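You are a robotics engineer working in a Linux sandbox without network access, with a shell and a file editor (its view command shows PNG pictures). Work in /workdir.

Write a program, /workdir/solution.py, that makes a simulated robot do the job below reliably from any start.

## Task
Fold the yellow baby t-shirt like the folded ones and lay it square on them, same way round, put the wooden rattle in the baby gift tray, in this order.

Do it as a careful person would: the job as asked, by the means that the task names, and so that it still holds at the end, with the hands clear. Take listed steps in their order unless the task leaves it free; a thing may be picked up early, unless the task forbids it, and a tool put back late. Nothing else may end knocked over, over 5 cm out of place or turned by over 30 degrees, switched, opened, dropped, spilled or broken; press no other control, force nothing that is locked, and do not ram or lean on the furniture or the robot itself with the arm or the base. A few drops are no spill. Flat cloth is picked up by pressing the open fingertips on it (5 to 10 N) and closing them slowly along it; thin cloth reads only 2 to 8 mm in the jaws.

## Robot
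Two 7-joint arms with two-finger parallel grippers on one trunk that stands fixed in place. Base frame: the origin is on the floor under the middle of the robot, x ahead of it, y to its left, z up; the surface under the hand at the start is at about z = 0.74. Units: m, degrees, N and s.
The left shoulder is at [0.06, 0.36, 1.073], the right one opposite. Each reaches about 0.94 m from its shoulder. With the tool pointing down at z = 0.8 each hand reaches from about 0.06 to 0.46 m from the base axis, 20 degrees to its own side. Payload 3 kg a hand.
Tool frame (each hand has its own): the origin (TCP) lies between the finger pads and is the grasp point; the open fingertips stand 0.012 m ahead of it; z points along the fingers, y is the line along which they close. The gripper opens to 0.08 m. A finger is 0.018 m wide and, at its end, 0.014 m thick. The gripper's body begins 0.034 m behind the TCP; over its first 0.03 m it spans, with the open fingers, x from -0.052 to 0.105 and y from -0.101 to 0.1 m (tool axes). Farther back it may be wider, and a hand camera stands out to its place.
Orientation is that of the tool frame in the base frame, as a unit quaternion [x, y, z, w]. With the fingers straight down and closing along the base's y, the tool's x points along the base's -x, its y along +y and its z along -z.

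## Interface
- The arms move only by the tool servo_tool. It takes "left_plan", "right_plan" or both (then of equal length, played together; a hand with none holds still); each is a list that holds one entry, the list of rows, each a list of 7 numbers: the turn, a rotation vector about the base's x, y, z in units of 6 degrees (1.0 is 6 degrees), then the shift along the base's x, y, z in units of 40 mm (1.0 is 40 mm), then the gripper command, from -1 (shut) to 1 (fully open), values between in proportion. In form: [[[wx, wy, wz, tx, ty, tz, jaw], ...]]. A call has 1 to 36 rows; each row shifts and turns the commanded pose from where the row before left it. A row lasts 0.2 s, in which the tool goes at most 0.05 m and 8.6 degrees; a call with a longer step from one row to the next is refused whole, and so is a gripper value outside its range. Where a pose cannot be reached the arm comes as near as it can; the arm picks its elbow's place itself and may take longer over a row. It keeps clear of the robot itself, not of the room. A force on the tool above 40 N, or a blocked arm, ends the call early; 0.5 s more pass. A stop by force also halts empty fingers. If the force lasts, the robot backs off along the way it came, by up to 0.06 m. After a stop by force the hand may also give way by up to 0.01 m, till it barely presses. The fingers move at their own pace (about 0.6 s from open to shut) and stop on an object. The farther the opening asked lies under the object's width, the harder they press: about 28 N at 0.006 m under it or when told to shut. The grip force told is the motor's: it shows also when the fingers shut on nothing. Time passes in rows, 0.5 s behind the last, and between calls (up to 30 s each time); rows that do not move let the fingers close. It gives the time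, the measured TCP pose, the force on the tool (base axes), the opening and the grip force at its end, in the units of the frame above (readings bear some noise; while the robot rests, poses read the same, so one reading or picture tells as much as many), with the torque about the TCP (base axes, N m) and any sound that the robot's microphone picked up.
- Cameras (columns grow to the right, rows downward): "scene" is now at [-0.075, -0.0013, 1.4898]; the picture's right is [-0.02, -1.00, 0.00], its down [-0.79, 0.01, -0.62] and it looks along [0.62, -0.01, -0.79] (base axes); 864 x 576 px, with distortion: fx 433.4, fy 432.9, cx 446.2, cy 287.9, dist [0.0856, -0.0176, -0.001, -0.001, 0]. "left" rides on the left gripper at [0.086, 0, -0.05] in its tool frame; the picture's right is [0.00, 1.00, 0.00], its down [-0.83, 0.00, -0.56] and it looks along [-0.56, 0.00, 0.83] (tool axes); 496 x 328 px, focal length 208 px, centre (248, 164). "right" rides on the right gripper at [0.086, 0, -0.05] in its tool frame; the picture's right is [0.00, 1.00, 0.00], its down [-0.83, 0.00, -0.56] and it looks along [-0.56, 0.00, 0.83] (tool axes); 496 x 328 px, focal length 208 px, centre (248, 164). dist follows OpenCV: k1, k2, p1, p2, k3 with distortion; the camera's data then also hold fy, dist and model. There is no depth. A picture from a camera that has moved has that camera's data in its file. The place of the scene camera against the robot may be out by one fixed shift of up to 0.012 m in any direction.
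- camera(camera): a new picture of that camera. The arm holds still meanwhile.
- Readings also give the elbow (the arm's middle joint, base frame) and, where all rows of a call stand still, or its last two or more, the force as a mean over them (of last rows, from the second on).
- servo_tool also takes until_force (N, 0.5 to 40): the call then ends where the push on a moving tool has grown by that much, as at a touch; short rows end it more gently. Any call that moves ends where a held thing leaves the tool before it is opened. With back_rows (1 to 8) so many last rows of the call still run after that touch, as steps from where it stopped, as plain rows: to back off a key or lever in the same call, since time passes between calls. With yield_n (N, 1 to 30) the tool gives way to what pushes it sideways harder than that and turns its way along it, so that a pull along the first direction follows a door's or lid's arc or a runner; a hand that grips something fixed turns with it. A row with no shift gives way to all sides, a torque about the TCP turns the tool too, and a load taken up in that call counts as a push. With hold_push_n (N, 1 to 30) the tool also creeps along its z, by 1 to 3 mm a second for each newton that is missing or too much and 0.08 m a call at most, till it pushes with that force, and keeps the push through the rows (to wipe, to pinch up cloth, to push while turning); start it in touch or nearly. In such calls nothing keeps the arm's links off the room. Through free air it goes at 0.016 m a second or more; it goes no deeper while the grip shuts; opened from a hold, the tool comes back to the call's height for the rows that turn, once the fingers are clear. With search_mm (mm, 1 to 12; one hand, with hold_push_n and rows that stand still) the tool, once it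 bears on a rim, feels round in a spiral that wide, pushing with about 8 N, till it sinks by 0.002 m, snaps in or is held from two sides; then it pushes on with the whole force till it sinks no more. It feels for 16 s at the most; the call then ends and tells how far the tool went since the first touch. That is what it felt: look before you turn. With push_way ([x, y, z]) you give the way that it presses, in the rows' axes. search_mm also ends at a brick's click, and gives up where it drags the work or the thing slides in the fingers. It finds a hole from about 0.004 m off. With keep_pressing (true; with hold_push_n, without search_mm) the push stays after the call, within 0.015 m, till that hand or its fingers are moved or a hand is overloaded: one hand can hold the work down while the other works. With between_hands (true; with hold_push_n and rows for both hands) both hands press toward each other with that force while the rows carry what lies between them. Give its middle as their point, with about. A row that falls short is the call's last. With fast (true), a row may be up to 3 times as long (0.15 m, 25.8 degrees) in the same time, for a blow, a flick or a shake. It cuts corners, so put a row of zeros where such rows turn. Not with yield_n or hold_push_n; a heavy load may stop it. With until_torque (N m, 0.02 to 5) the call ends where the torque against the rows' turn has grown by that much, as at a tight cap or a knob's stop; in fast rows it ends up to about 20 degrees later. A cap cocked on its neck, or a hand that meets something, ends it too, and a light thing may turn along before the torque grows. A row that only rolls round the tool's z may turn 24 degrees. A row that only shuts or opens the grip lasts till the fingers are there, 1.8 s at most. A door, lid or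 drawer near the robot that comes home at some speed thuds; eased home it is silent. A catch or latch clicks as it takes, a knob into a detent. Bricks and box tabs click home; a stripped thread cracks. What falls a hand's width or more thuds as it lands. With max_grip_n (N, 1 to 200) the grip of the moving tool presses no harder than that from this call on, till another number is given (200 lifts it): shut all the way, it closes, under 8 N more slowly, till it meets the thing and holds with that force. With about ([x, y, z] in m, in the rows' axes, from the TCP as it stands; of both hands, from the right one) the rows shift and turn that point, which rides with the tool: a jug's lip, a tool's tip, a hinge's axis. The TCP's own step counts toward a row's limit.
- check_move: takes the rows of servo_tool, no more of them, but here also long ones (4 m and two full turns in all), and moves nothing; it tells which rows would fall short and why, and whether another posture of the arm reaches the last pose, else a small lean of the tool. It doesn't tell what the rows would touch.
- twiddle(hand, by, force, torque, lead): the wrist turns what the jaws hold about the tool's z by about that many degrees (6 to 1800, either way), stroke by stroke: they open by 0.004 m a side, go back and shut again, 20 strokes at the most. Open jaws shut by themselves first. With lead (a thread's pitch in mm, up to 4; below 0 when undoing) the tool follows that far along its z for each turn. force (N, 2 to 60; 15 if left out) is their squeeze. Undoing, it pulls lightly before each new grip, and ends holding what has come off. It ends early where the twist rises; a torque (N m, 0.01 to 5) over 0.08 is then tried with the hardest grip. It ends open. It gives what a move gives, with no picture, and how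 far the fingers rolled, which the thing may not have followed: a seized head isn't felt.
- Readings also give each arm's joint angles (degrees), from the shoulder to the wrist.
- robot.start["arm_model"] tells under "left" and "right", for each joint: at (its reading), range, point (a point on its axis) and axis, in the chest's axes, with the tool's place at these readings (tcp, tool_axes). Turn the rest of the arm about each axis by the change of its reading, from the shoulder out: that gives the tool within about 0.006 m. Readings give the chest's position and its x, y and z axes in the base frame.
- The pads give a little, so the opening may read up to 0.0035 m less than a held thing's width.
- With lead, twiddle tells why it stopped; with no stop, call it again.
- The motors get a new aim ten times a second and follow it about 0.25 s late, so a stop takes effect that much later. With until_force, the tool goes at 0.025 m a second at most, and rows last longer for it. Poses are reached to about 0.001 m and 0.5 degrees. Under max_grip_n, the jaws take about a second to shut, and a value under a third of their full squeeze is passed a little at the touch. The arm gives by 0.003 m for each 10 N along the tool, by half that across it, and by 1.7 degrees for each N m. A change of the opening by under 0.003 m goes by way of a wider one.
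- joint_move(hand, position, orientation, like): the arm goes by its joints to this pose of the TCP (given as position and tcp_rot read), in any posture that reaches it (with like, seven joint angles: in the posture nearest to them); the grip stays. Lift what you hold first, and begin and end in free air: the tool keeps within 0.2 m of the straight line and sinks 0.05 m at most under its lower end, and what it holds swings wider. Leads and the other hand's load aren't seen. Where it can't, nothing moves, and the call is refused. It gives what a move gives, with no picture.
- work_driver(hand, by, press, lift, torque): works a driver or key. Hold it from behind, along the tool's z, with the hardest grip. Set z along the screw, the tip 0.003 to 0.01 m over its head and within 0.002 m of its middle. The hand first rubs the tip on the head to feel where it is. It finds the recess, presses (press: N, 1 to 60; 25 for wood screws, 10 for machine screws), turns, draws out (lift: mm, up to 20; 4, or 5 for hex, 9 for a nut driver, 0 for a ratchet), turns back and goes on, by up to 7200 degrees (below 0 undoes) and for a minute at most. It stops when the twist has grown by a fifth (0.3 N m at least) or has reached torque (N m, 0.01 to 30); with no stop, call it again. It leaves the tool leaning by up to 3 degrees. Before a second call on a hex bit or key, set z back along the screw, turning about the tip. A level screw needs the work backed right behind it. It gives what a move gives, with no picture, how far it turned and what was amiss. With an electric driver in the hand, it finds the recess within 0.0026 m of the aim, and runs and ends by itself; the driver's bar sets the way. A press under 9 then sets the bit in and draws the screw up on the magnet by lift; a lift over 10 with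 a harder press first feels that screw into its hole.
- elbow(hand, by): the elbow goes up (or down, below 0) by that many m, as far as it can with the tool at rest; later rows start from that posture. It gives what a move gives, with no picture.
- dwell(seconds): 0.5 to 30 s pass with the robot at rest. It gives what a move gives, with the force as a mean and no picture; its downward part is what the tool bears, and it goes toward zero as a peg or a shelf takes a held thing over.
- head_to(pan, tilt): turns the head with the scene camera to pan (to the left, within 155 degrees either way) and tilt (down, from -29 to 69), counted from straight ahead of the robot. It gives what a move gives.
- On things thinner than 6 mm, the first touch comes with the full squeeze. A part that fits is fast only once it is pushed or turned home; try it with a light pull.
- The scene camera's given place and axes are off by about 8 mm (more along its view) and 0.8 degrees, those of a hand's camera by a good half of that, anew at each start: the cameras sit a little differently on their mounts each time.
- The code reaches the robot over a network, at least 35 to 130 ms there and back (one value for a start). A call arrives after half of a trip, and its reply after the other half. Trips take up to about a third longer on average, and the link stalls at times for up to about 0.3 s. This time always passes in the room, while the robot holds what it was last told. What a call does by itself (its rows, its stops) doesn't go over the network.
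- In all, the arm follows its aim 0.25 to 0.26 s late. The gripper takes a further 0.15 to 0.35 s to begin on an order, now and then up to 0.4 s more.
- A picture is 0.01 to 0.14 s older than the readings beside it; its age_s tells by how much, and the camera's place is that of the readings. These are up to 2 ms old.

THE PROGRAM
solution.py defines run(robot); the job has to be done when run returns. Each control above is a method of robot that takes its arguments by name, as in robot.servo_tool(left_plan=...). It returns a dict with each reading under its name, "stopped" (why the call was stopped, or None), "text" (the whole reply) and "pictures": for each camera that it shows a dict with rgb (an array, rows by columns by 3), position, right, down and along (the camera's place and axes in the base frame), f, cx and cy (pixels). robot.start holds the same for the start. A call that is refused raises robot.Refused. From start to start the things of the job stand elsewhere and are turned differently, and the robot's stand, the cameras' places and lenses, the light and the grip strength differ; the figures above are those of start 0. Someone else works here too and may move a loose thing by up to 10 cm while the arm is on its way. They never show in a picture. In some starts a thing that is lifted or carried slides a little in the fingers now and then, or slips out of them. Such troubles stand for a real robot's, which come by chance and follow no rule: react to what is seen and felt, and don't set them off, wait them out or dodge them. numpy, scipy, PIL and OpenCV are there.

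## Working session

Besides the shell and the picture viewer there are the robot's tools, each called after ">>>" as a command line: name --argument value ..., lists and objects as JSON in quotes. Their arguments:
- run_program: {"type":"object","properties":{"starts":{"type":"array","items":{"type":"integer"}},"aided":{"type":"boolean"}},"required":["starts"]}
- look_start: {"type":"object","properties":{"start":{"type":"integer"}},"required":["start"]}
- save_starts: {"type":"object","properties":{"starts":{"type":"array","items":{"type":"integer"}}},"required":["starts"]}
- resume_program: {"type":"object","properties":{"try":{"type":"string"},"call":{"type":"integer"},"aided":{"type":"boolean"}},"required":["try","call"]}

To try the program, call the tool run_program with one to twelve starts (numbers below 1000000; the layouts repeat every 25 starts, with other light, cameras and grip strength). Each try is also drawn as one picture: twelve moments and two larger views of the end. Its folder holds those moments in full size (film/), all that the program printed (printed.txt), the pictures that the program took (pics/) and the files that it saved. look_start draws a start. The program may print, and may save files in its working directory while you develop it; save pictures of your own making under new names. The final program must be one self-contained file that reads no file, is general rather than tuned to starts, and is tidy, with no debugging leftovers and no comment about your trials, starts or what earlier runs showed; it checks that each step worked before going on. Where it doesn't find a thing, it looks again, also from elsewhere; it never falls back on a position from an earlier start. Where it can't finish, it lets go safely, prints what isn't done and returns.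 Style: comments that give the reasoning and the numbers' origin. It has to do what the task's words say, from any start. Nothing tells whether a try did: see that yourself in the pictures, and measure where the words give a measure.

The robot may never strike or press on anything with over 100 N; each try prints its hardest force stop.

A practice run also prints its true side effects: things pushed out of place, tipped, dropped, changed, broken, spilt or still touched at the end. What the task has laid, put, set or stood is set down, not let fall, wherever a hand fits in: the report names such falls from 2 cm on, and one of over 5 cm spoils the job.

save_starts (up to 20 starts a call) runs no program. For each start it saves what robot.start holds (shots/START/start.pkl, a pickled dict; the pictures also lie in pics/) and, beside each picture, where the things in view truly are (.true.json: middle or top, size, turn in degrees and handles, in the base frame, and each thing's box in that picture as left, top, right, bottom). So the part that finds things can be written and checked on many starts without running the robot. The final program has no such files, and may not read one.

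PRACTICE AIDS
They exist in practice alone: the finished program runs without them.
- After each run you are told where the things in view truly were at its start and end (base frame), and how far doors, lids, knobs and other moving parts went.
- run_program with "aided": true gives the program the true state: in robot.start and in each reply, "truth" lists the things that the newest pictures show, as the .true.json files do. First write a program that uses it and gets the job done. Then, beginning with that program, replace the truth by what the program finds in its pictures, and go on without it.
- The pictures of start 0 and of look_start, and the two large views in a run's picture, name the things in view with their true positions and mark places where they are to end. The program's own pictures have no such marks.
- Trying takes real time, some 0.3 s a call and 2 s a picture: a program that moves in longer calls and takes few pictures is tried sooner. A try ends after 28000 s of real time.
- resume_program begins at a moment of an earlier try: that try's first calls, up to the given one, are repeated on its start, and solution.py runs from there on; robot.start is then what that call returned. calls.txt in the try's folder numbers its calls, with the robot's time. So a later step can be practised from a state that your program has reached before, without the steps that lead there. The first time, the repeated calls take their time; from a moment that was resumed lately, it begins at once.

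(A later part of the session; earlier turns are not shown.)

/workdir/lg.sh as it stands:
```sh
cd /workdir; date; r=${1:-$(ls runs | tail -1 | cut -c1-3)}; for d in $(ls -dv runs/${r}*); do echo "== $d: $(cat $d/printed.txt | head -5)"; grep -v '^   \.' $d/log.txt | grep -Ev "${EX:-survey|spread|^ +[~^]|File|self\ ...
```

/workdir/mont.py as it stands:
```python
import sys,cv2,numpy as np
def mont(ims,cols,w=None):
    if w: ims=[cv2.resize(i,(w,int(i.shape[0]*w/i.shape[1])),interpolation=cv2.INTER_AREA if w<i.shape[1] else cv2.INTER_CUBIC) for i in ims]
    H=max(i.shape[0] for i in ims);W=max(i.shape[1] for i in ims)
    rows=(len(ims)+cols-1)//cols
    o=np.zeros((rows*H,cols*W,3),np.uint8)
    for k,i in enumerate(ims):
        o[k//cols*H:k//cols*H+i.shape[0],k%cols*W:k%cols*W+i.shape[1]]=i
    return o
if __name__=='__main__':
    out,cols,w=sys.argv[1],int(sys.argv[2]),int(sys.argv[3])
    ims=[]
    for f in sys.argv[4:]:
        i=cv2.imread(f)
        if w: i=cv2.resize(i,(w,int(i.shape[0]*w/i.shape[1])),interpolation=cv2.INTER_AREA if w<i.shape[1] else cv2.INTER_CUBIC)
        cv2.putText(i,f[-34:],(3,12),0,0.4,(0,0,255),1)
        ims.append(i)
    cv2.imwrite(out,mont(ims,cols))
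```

>>> run_program --starts '[0,2,5,7,8,11]' --aided true

```text
start 0: the program ran to its end; ended at 225 s after 101 calls; force stops 0; side effects: none; picture: runs/030_start0/film.png
truly, at the start (base frame, m): yellow baby t-shirt middle [0.489, -0.143, 0.761], its own corners (two of the hem, then the upper outer ends) [[0.415, -0.211, 0.742], [0.467, -0.204, 0.761], [0.567, -0.237, 0.743], [0.467, -0.045, 0.741]], the middle of its top edge [0.569, -0.186, 0.748], 26% lying open; wooden rattle middle [0.734, 0.141, 0.76], turned -70.0 degrees; tray top [0.482, 0.197, 0.745], turned -91.0 degrees; folded baby t-shirt middle [0.537, 0.195, 0.775], turned -90.0 degrees; long lavender rose middle [0.696, 0.368, 0.754], turned 180.0 degrees; folded baby t-shirt middle [0.537, 0.194, 0.755], turned -91.0 degrees; short lavender rose middle [0.574, 0.412, 0.754], turned 0.0 degrees; long lavender rose middle [0.696, 0.457, 0.754], turned 180.0 degrees; baby gift tray middle [0.482, 0.197, 0.751], turned -91.0 degrees; handle peg middle [0.565, -0.531, 0.771], turned -90.0 degrees; short lavender rose middle [0.574, 0.502, 0.754], turned 0.0 degrees; peg block middle [0.565, -0.555, 0.757], turned -90.0 degrees; handle peg middle [0.565, -0.579, 0.771], turned -90.0 degrees; short divider middle [0.675, -0.555, 0.768], turned 0.0 degrees; long divider middle [0.75, -0.519, 0.768], turned 0.0 degrees; short lavender rose middle [0.575, 0.562, 0.754], turned 0.0 degrees
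truly, at the end (base frame, m): yellow baby t-shirt middle [0.531, 0.198, 0.796], its own corners (two of the hem, then the upper outer ends) [[0.578, 0.283, 0.763], [0.541, 0.127, 0.788], [0.589, 0.195, 0.787], [0.588, 0.215, 0.786]], the middle of its top edge [0.637, 0.183, 0.774], 39% lying open; wooden rattle middle [0.734, 0.141, 0.76], turned -70.0 degrees; folded baby t-shirt middle [0.537, 0.195, 0.775], turned -90.0 degrees; handle peg middle [0.565, -0.531, 0.771], turned -90.0 degrees; handle peg middle [0.565, -0.579, 0.771], turned -90.0 degrees; folded baby t-shirt middle [0.537, 0.194, 0.755], turned -91.0 degrees; peg block middle [0.565, -0.555, 0.757], turned -90.0 degrees; baby gift tray middle [0.482, 0.197, 0.751], turned -91.0 degrees; long lavender rose middle [0.696, 0.368, 0.754], turned 180.0 degrees; short divider middle [0.675, -0.555, 0.768], turned 0.0 degrees; short lavender rose middle [0.574, 0.412, 0.754], turned 0.0 degrees; long lavender rose middle [0.696, 0.457, 0.754], turned 180.0 degrees; long divider middle [0.75, -0.519, 0.768], turned 0.0 degrees; short divider middle [0.75, -0.591, 0.768], turned 0.0 degrees; divider stand middle [0.75, -0.555, 0.749], turned 0.0 degrees; short lavender rose middle [0.574, 0.502, 0.754], turned 0.0 degrees

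start 2: the program ran to its end; ended at 313 s after 135 calls; force stops 0; side effects: none; picture: runs/030_start2/film.png
truly, at the start (base frame, m): yellow baby t-shirt middle [0.453, 0.011, 0.761], its own corners (two of the hem, then the upper outer ends) [[0.389, -0.066, 0.742], [0.44, -0.053, 0.761], [0.544, -0.071, 0.743], [0.418, 0.105, 0.741]], the middle of its top edge [0.539, -0.02, 0.748], 26% lying open; wooden rattle middle [0.784, 0.337, 0.76], turned -87.0 degrees; tray top [0.482, 0.29, 0.745], turned -82.0 degrees; long lavender rose middle [0.646, 0.518, 0.754], turned 180.0 degrees; folded baby t-shirt middle [0.536, 0.296, 0.775], turned -81.0 degrees; long lavender rose middle [0.646, 0.607, 0.754], turned 180.0 degrees; folded baby t-shirt middle [0.538, 0.302, 0.755], turned -82.0 degrees; baby gift tray middle [0.482, 0.29, 0.751], turned -82.0 degrees; short lavender rose middle [0.524, 0.562, 0.754], turned 0.0 degrees; short lavender rose middle [0.524, 0.652, 0.754], turned 0.0 degrees; short lavender rose middle [0.524, 0.712, 0.754], turned 0.0 degrees
truly, at the end (base frame, m): yellow baby t-shirt middle [0.536, 0.301, 0.793], its own corners (two of the hem, then the upper outer ends) [[0.543, 0.42, 0.757], [0.557, 0.217, 0.78], [0.589, 0.258, 0.79], [0.602, 0.355, 0.787]], the middle of its top edge [0.634, 0.305, 0.769], 40% lying open; wooden rattle middle [0.784, 0.337, 0.76], turned -87.0 degrees; tray top [0.482, 0.29, 0.745], turned -82.0 degrees; folded baby t-shirt middle [0.536, 0.296, 0.775], turned -81.0 degrees; handle peg middle [0.515, -0.429, 0.771], turned -90.0 degrees; handle peg middle [0.515, -0.381, 0.771], turned -90.0 degrees; folded baby t-shirt middle [0.538, 0.302, 0.755], turned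 -82.0 degrees; peg block middle [0.515, -0.405, 0.757], turned -90.0 degrees; baby gift tray middle [0.482, 0.29, 0.751], turned -82.0 degrees; short divider middle [0.625, -0.405, 0.768], turned 0.0 degrees; long lavender rose middle [0.646, 0.518, 0.754], turned 180.0 degrees; short divider middle [0.7, -0.441, 0.768], turned 0.0 degrees; long divider middle [0.7, -0.369, 0.768], turned 0.0 degrees; divider stand middle [0.7, -0.405, 0.749], turned 0.0 degrees; short lavender rose middle [0.524, 0.562, 0.754], turned 0.0 degrees; long lavender rose middle [0.646, 0.607, 0.754], turned 180.0 degrees

start 5: the program ran to its end; ended at 326 s after 136 calls; force stops 0; side effects: none; picture: runs/030_start5/film.png
truly, at the start (base frame, m): yellow baby t-shirt middle [0.516, -0.098, 0.762], its own corners (two of the hem, then the upper outer ends) [[0.433, -0.16, 0.742], [0.488, -0.157, 0.76], [0.585, -0.201, 0.743], [0.505, 0.001, 0.755]], the middle of its top edge [0.591, -0.153, 0.749], 26% lying open; wooden rattle middle [0.8, 0.051, 0.76], turned 61.0 degrees; tray top [0.47, 0.103, 0.745], turned -70.0 degrees; folded baby t-shirt middle [0.522, 0.121, 0.775], turned -69.0 degrees; short lavender rose middle [0.524, 0.362, 0.754], turned 0.0 degrees; folded baby t-shirt middle [0.522, 0.127, 0.755], turned -70.0 degrees; long lavender rose middle [0.646, 0.318, 0.754], turned 180.0 degrees; handle peg middle [0.515, -0.581, 0.771], turned -90.0 degrees; baby gift tray middle [0.47, 0.103, 0.751], turned -70.0 degrees; long lavender rose middle [0.646, 0.407, 0.754], turned 180.0 degrees; short lavender rose middle [0.524, 0.452, 0.754], turned 0.0 degrees; short divider middle [0.625, -0.605, 0.768], turned 0.0 degrees; peg block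 middle [0.515, -0.605, 0.757], turned -90.0 degrees; handle peg middle [0.515, -0.629, 0.771], turned -90.0 degrees; long divider middle [0.7, -0.569, 0.768], turned 0.0 degrees; short lavender rose middle [0.525, 0.512, 0.754], turned 0.0 degrees
truly, at the end (base frame, m): yellow baby t-shirt middle [0.499, -0.266, 0.744], its own corners (two of the hem, then the upper outer ends) [[0.654, -0.126, 0.747], [0.691, -0.367, 0.747], [0.438, -0.474, 0.746], [0.392, -0.076, 0.745]], the middle of its top edge [0.35, -0.289, 0.747], 98% lying open; wooden rattle middle [0.8, 0.051, 0.76], turned 61.0 degrees; tray top [0.47, 0.105, 0.745], turned -70.0 degrees; handle peg middle [0.515, -0.581, 0.771], turned -90.0 degrees; handle peg middle [0.515, -0.629, 0.771], turned -90.0 degrees; eight-sided vase middle [0.5, 0.69, 0.84], turned -68.0 degrees; long lavender rose middle [0.646, 0.407, 0.754], turned 180.0 degrees; peg block middle [0.515, -0.605, 0.757], turned -90.0 degrees; short lavender rose middle [0.525, 0.512, 0.754], turned 0.0 degrees; short lavender rose middle [0.524, 0.452, 0.754], turned 0.0 degrees; short lavender rose middle [0.525, 0.572, 0.754], turned 0.0 degrees; short divider middle [0.625, -0.605, 0.768], turned 0.0 degrees; long lavender rose middle [0.646, 0.318, 0.754], turned 180.0 degrees; stem grid middle [0.342, 0.69, 0.774], turned -68.0 degrees; short lavender rose middle [0.524, 0.362, 0.754], turned 0.0 degrees; long divider middle [0.7, -0.569, 0.768], turned 0.0 degrees
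Not done: the fingers have not caught the cloth

start 7: the program ran to its end; ended at 217 s after 97 calls; force stops 0; side effects: none; picture: runs/030_start7/film.png
truly, at the start (base frame, m): yellow baby t-shirt middle [0.407, -0.243, 0.761], its own corners (two of the hem, then the upper outer ends) [[0.346, -0.323, 0.742], [0.397, -0.307, 0.761], [0.501, -0.322, 0.743], [0.369, -0.151, 0.741]], the middle of its top edge [0.494, -0.271, 0.748], 27% lying open; wooden rattle middle [0.759, 0.045, 0.76], turned 145.0 degrees; tray top [0.451, 0.044, 0.745], turned -87.0 degrees; short lavender rose middle [0.524, 0.262, 0.754], turned 0.0 degrees; folded baby t-shirt middle [0.506, 0.045, 0.775], turned -87.0 degrees; long lavender rose middle [0.646, 0.218, 0.754], turned 180.0 degrees; folded baby t-shirt middle [0.508, 0.047, 0.755], turned -88.0 degrees; short lavender rose middle [0.524, 0.352, 0.754], turned 0.0 degrees; long lavender rose middle [0.646, 0.307, 0.754], turned 180.0 degrees; baby gift tray middle [0.451, 0.044, 0.751], turned -87.0 degrees; short lavender rose middle [0.524, 0.412, 0.754], turned 0.0 degrees; short lavender rose middle [0.524, 0.472, 0.754], turned 0.0 degrees
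truly, at the end (base frame, m): yellow baby t-shirt middle [0.505, 0.053, 0.795], its own corners (two of the hem, then the upper outer ends) [[0.542, 0.14, 0.787], [0.541, -0.022, 0.787], [0.552, 0.043, 0.789], [0.569, 0.075, 0.786]], the middle of its top edge [0.607, 0.034, 0.767], 38% lying open; wooden rattle middle [0.759, 0.045, 0.76], turned 145.0 degrees; folded baby t-shirt middle [0.507, 0.052, 0.775], turned -85.0 degrees; folded baby t-shirt middle [0.509, 0.055, 0.755], turned -86.0 degrees; baby gift tray middle [0.452, 0.05, 0.751], turned -86.0 degrees; handle peg middle [0.515, -0.681, 0.771], turned -90.0 degrees; long lavender rose middle [0.646, 0.218, 0.754], turned 180.0 degrees; handle peg middle [0.515, -0.729, 0.771], turned -90.0 degrees; peg block middle [0.515, -0.705, 0.757], turned -90.0 degrees; short lavender rose middle [0.524, 0.262, 0.754], turned 0.0 degrees; short divider middle [0.625, -0.705, 0.768], turned 0.0 degrees; long lavender rose middle [0.646, 0.307, 0.754], turned 180.0 degrees; long divider middle [0.7, -0.669, 0.768], turned 0.0 degrees; short lavender rose middle [0.524, 0.352, 0.754], turned 0.0 degrees; divider stand middle [0.7, -0.705, 0.749], turned 0.0 degrees; short divider middle [0.7, -0.741, 0.768], turned 0.0 degrees

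start 8: the program ran to its end; ended at 83 s after 47 calls; force stops 0; side effects: none; picture: runs/030_start8/film.png
truly, at the start (base frame, m): yellow baby t-shirt middle [0.508, -0.05, 0.761], its own corners (two of the hem, then the upper outer ends) [[0.429, -0.112, 0.742], [0.482, -0.11, 0.761], [0.579, -0.151, 0.743], [0.496, 0.049, 0.741]], the middle of its top edge [0.585, -0.101, 0.748], 27% lying open; wooden rattle middle [0.76, 0.211, 0.76], turned -73.0 degrees; tray top [0.44, 0.212, 0.745], turned -104.0 degrees; long lavender rose middle [0.646, 0.418, 0.754], turned 180.0 degrees; short lavender rose middle [0.524, 0.462, 0.754], turned 0.0 degrees; folded baby t-shirt middle [0.492, 0.198, 0.775], turned -103.0 degrees; long lavender rose middle [0.646, 0.507, 0.754], turned 180.0 degrees; short lavender rose middle [0.524, 0.552, 0.754], turned 0.0 degrees; folded baby t-shirt middle [0.492, 0.19, 0.755], turned -104.0 degrees; long divider middle [0.7, -0.469, 0.768], turned 0.0 degrees; handle peg middle [0.515, -0.481, 0.771], turned -90.0 degrees; baby gift tray middle [0.44, 0.212, 0.751], turned -104.0 degrees; short lavender rose middle [0.524, 0.612, 0.754], turned 0.0 degrees; short divider middle [0.625, -0.505, 0.768], turned 0.0 degrees; peg block middle [0.515, -0.505, 0.757], turned -90.0 degrees; divider stand middle [0.7, -0.505, 0.749], turned 0.0 degrees
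truly, at the end (base frame, m): yellow baby t-shirt middle [0.583, -0.196, 0.746], its own corners (two of the hem, then the upper outer ends) [[0.42, -0.071, 0.742], [0.437, -0.334, 0.748], [0.651, -0.388, 0.741], [0.665, 0.001, 0.741]], the middle of its top edge [0.589, -0.188, 0.742], 73% lying open; wooden rattle middle [0.76, 0.211, 0.76], turned -73.0 degrees; tray top [0.44, 0.212, 0.745], turned -104.0 degrees; handle peg middle [0.515, -0.481, 0.771], turned -90.0 degrees; handle peg middle [0.515, -0.529, 0.771], turned -90.0 degrees; long lavender rose middle [0.646, 0.507, 0.754], turned 180.0 degrees; peg block middle [0.515, -0.505, 0.757], turned -90.0 degrees; long lavender rose middle [0.646, 0.418, 0.754], turned 180.0 degrees; short divider middle [0.625, -0.505, 0.768], turned 0.0 degrees; short lavender rose middle [0.524, 0.462, 0.754], turned 0.0 degrees; short lavender rose middle [0.524, 0.552, 0.754], turned 0.0 degrees; short lavender rose middle [0.524, 0.612, 0.754], turned 0.0 degrees; eight-sided vase middle [0.5, 0.79, 0.84], turned -67.0 degrees; short lavender rose middle [0.524, 0.672, 0.754], turned 0.0 degrees; long divider middle [0.7, -0.469, 0.768], turned 0.0 degrees; short divider middle [0.7, -0.541, 0.768], turned 0.0 degrees
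Not done: the fingers have not caught the cloth

start 11: the program ran to its end; ended at 89 s after 47 calls; force stops 0; side effects: none; picture: runs/030_start11/film.png
truly, at the start (base frame, m): yellow baby t-shirt middle [0.514, -0.185, 0.761], its own corners (two of the hem, then the upper outer ends) [[0.451, -0.263, 0.742], [0.502, -0.249, 0.761], [0.606, -0.266, 0.743], [0.478, -0.092, 0.741]], the middle of its top edge [0.6, -0.215, 0.748], 27% lying open; wooden rattle middle [0.744, 0.128, 0.76], turned -97.0 degrees; tray top [0.474, 0.055, 0.745], turned -92.0 degrees; long lavender rose middle [0.696, 0.268, 0.754], turned 180.0 degrees; short lavender rose middle [0.574, 0.312, 0.754], turned 0.0 degrees; long lavender rose middle [0.696, 0.357, 0.754], turned 180.0 degrees; short lavender rose middle [0.574, 0.402, 0.754], turned 0.0 degrees; folded baby t-shirt middle [0.528, 0.052, 0.775], turned -92.0 degrees; folded baby t-shirt middle [0.528, 0.05, 0.755], turned -93.0 degrees; short lavender rose middle [0.574, 0.462, 0.754], turned 0.0 degrees; baby gift tray middle [0.474, 0.055, 0.751], turned -92.0 degrees; short lavender rose middle [0.574, 0.522, 0.754], turned 0.0 degrees; handle peg middle [0.565, -0.631, 0.771], turned -90.0 degrees; peg block middle [0.565, -0.655, 0.757], turned -90.0 degrees; handle peg middle [0.565, -0.679, 0.771], turned -90.0 degrees; short divider middle [0.675, -0.655, 0.768], turned 0.0 degrees
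truly, at the end (base frame, m): yellow baby t-shirt middle [0.577, -0.269, 0.746], its own corners (two of the hem, then the upper outer ends) [[0.388, -0.201, 0.742], [0.481, -0.444, 0.747], [0.681, -0.442, 0.741], [0.599, -0.058, 0.745]], the middle of its top edge [0.576, -0.263, 0.742], 72% lying open; wooden rattle middle [0.744, 0.128, 0.76], turned -97.0 degrees; tray top [0.476, 0.065, 0.745], turned -90.0 degrees; eight-sided vase middle [0.55, 0.64, 0.84], turned -67.0 degrees; handle peg middle [0.565, -0.631, 0.771], turned -90.0 degrees; stem grid middle [0.392, 0.64, 0.774], turned -67.0 degrees; long lavender rose middle [0.696, 0.357, 0.754], turned 180.0 degrees; handle peg middle [0.565, -0.679, 0.771], turned -90.0 degrees; peg block middle [0.565, -0.655, 0.757], turned -90.0 degrees; short lavender rose middle [0.574, 0.522, 0.754], turned 0.0 degrees; short lavender rose middle [0.574, 0.462, 0.754], turned 0.0 degrees; short lavender rose middle [0.574, 0.402, 0.754], turned 0.0 degrees; long lavender rose middle [0.696, 0.268, 0.754], turned 180.0 degrees; short divider middle [0.675, -0.655, 0.768], turned 0.0 degrees; short lavender rose middle [0.574, 0.312, 0.754], turned 0.0 degrees; long divider middle [0.75, -0.619, 0.768], turned 0.0 degrees
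Not done: the fingers have not caught the cloth
```

```bash
cd /workdir; bash lg.sh | grep -v -E 'true (22|38)|bench' | sed "s/'//g; s/\(\.[0-9][0-9][0-9][0-9]\)[0-9]*/\1/g"; python3 rep.py - 245
```

```text
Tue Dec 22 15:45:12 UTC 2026
== runs/030_start0: 
  pinched 31 (l, 0.7553, 0.0051, 3.8) (r, 0.756, 0.0044, 8.7)
  pinched 43 (l, 0.7549, 0.003, 6.6) (r, 0.7544, 0.0021, 11.5)
  true 50 (331,123,11) (332,-132,7) (67,-194,12) (50,139,15) (9,-1,5) top 0.025 0.92
  open [1] [0.0, 0.9650]
  true 58 (341,122,10) (327,-134,8) (63,-185,11) (103,219,8) (12,21,7) top 0.02 0.96
  open [] [1.0, 1.0]
  pinched 62 (r, 0.7543, 0.0027, 9.0)
  true 66 (341,122,10) (332,-72,6) (74,45,15) (98,216,8) (10,17,4) top 0.025 0.76
  pinched 70 (r, 0.7546, 0.0019, 9.2)
  true 74 (342,51,5) (333,-73,9) (82,37,12) (70,-8,19) (11,25,4) top 0.025 0.59
  pinched 79 (l, 0.758, 0.0028, 9.7) (r, 0.7568, 0.0046, 7.4)
  true 89 (25,68,27) (-4,-43,20) (69,38,9) (54,-2,11) (-3,29,5) top 0.044 0.3
  pinched 94 (l, 0.7609, 0.008, 6.1) (r, 0.7599, 0.0055, 9.2)
  true 101 (40,89,23) (7,-68,48) (53,2,47) (52,22,46) (102,-9,34) top 0.084 0.39
END 101 real 669
== runs/030_start2: 
  pinched 31 (l, 0.7553, 0.004, 10.5) (r, 0.7559, 0.004, 7.9)
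  pinched 43 (l, 0.7548, 0.0018, 15.3) (r, 0.7544, 0.0021, 11.8)
  true 50 (336,120,12) (332,-132,8) (72,-165,1) (66,191,7) (-2,-8,3) top 0.034 0.95
  open [-1] [0.9987, 0.2181]
  true 55 (304,116,12) (361,-129,8) (127,-223,1) (30,128,8) (7,-90,2) top 0.031 0.97
  open [1] [0.3821, 1.0]
  pinched 60 (l, 0.7551, 0.0026, 13.0) (r, 0.7545, 0.0037, 5.8)
  true 67 (66,135,6) (59,-119,10) (345,-144,17) (326,197,9) (395,-3,2) top 0.025 0.94
  open [1] [0.2402, 1.0]
  true 72 (66,135,6) (58,-119,10) (316,-209,8) (326,197,9) (394,-5,2) top 0.018 0.98
  pinched 77 (l, 0.7554, 0.0035, 7.0) (r, 0.7546, 0.0019, 12.7)
  true 84 (345,128,12) (331,-118,4) (61,-181,7) (61,123,20) (24,10,6) top 0.032 0.91
  open [1] [0.0, 1.0]
  true 92 (362,125,11) (319,-119,5) (50,-161,6) (125,234,12) (13,52,2) top 0.019 1.0
  open [] [1.0, 1.0]
  pinched 96 (r, 0.7545, 0.002, 5.9)
  true 100 (362,125,11) (327,-69,15) (76,52,14) (125,234,12) (13,51,2) top 0.026 0.8
  pinched 104 (r, 0.7546, 0.0022, 7.1)
  true 108 (356,60,5) (323,-71,13) (79,23,17) (82,-13,19) (15,62,2) top 0.028 0.61
  pinched 113 (l, 0.758, 0.0021, 6.8) (r, 0.756, 0.0032, 7.5)
  true 123 (42,104,24) (13,-15,15) (75,23,13) (79,-12,12) (11,61,2) top 0.042 0.32
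  pinched 128 (l, 0.7596, 0.0045, 8.3) (r, 0.7587, 0.0039, 8.5)
  true 135 (23,122,17) (11,-81,40) (48,-44,50) (74,50,47) (99,-4,29) top 0.08 0.4
END 135 real 873
== runs/030_start5: Not done: the fingers have not caught the cloth
  pinched 31 (l, 0.7553, 0.0042, 5.8) (r, 0.7557, 0.0042, 6.3)
  pinched 43 (l, 0.7551, 0.0027, 11.0) (r, 0.7544, 0.0021, 13.4)
  true 50 (340,126,12) (332,-132,9) (70,-133,1) (57,145,16) (2,5,2) top 0.025 0.91
  open [1, -1] [0.0, 0.5255]
  true 58 (309,122,12) (362,-130,8) (113,-199,1) (45,136,5) (14,-81,2) top 0.025 0.96
  open [1] [0.1403, 0.9914]
  pinched 63 (l, 0.7551, 0.0034, 8.5) (r, 0.7546, 0.0021, 9.1)
  true 70 (62,128,6) (72,-125,8) (360,-135,13) (320,205,8) (392,2,2) top 0.019 0.93
  open [1] [0.2532, 1.0]
  true 75 (63,129,7) (72,-125,8) (322,-201,12) (320,205,8) (395,1,2) top 0.017 0.97
  pinched 80 (l, 0.7556, 0.0029, 11.1) (r, 0.7543, 0.0033, 8.3)
  true 87 (338,125,10) (338,-127,7) (75,-190,10) (60,140,17) (7,-1,5) top 0.025 0.94
  open [1] [0.0012, 0.9962]
  true 92 (370,118,10) (310,-126,7) (45,-135,4) (124,226,17) (22,80,6) top 0.027 0.97
  open [-1] [1.0, 0.5424]
  pinched 97 (l, 0.7567, 0.0022, 10.2) (r, 0.7545, 0.0042, 6.6)
  true 104 (87,131,2) (61,-122,11) (346,-154,17) (338,144,4) (392,-34,2) top 0.033 0.91
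  open [1, -1] [0.0466, 0.2904]
  true 112 (54,132,2) (92,-120,11) (354,-165,12) (295,210,1) (403,45,2) top 0.029 0.98
  pinched 117 (l, 0.755, 0.0027, 9.5) (r, 0.7552, 0.0024, 8.3)
  true 124 (338,114,6) (331,-130,7) (61,-189,8) (65,171,15) (9,7,7) top 0.025 0.95
  open [1] [0.3790, 1.0]
  true 129 (338,114,7) (331,-130,7) (61,-189,7) (89,211,5) (9,8,8) top 0.023 0.98
  open [] [1.0, 1.0]
TROUBLE 133 fold_side/pinch the fingers have not caught the cloth
  pinched 133 (r, 0.7548, 0.0, 0.0)
END 136 real 843
== runs/030_start7: 
  pinched 31 (l, 0.7552, 0.0042, 7.9) (r, 0.7559, 0.0039, 8.0)
  pinched 43 (l, 0.755, 0.0026, 7.5) (r, 0.7542, 0.0021, 7.2)
  true 50 (327,122,14) (334,-132,8) (69,-196,12) (49,133,16) (11,-6,3) top 0.026 0.91
  open [1] [0.0, 0.9440]
  true 55 (327,122,14) (334,-132,8) (69,-196,12) (85,198,9) (10,-5,3) top 0.026 0.95
  open [] [1.0, 0.9890]
  pinched 59 (r, 0.7547, 0.0035, 6.8)
  true 63 (327,122,14) (337,-66,9) (64,11,17) (82,195,8) (13,-8,3) top 0.027 0.75
  pinched 67 (r, 0.7547, 0.0018, 9.5)
  true 71 (326,29,7) (335,-70,15) (70,-1,13) (65,-24,27) (13,-7,3) top 0.03 0.58
  pinched 76 (l, 0.7586, 0.0018, 15.8) (r, 0.7564, 0.0061, 5.6)
  true 86 (41,41,12) (14,-54,20) (64,0,11) (61,-26,16) (0,-14,3) top 0.037 0.32
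  pinched 91 (l, 0.7601, 0.0126, 4.2) (r, 0.7591, 0.0072, 6.7)
  true 97 (41,86,47) (31,-76,47) (46,-12,49) (64,19,46) (100,-24,27) top 0.075 0.38
END 97 real 664
== runs/030_start8: Not done: the fingers have not caught the cloth
  pinched 31 (l, 0.7557, 0.0043, 7.8) (r, 0.756, 0.0037, 8.6)
TROUBLE 43 turn_over/pinch the fingers have not caught the cloth
  pinched 43 (l, 0.7547, 0.004, 13.5) (r, 0.7547, 0.0, 1.9)
END 47 real 232
== runs/030_start11: Not done: the fingers have not caught the cloth
  pinched 31 (l, 0.7555, 0.0038, 17.2) (r, 0.7561, 0.0044, 9.1)
TROUBLE 43 turn_over/pinch the fingers have not caught the cloth
  pinched 43 (l, 0.7551, 0.0021, 9.4) (r, 0.7547, 0.0, 7.3)
END 47 real 239
```

View /workdir/v/c.jpg

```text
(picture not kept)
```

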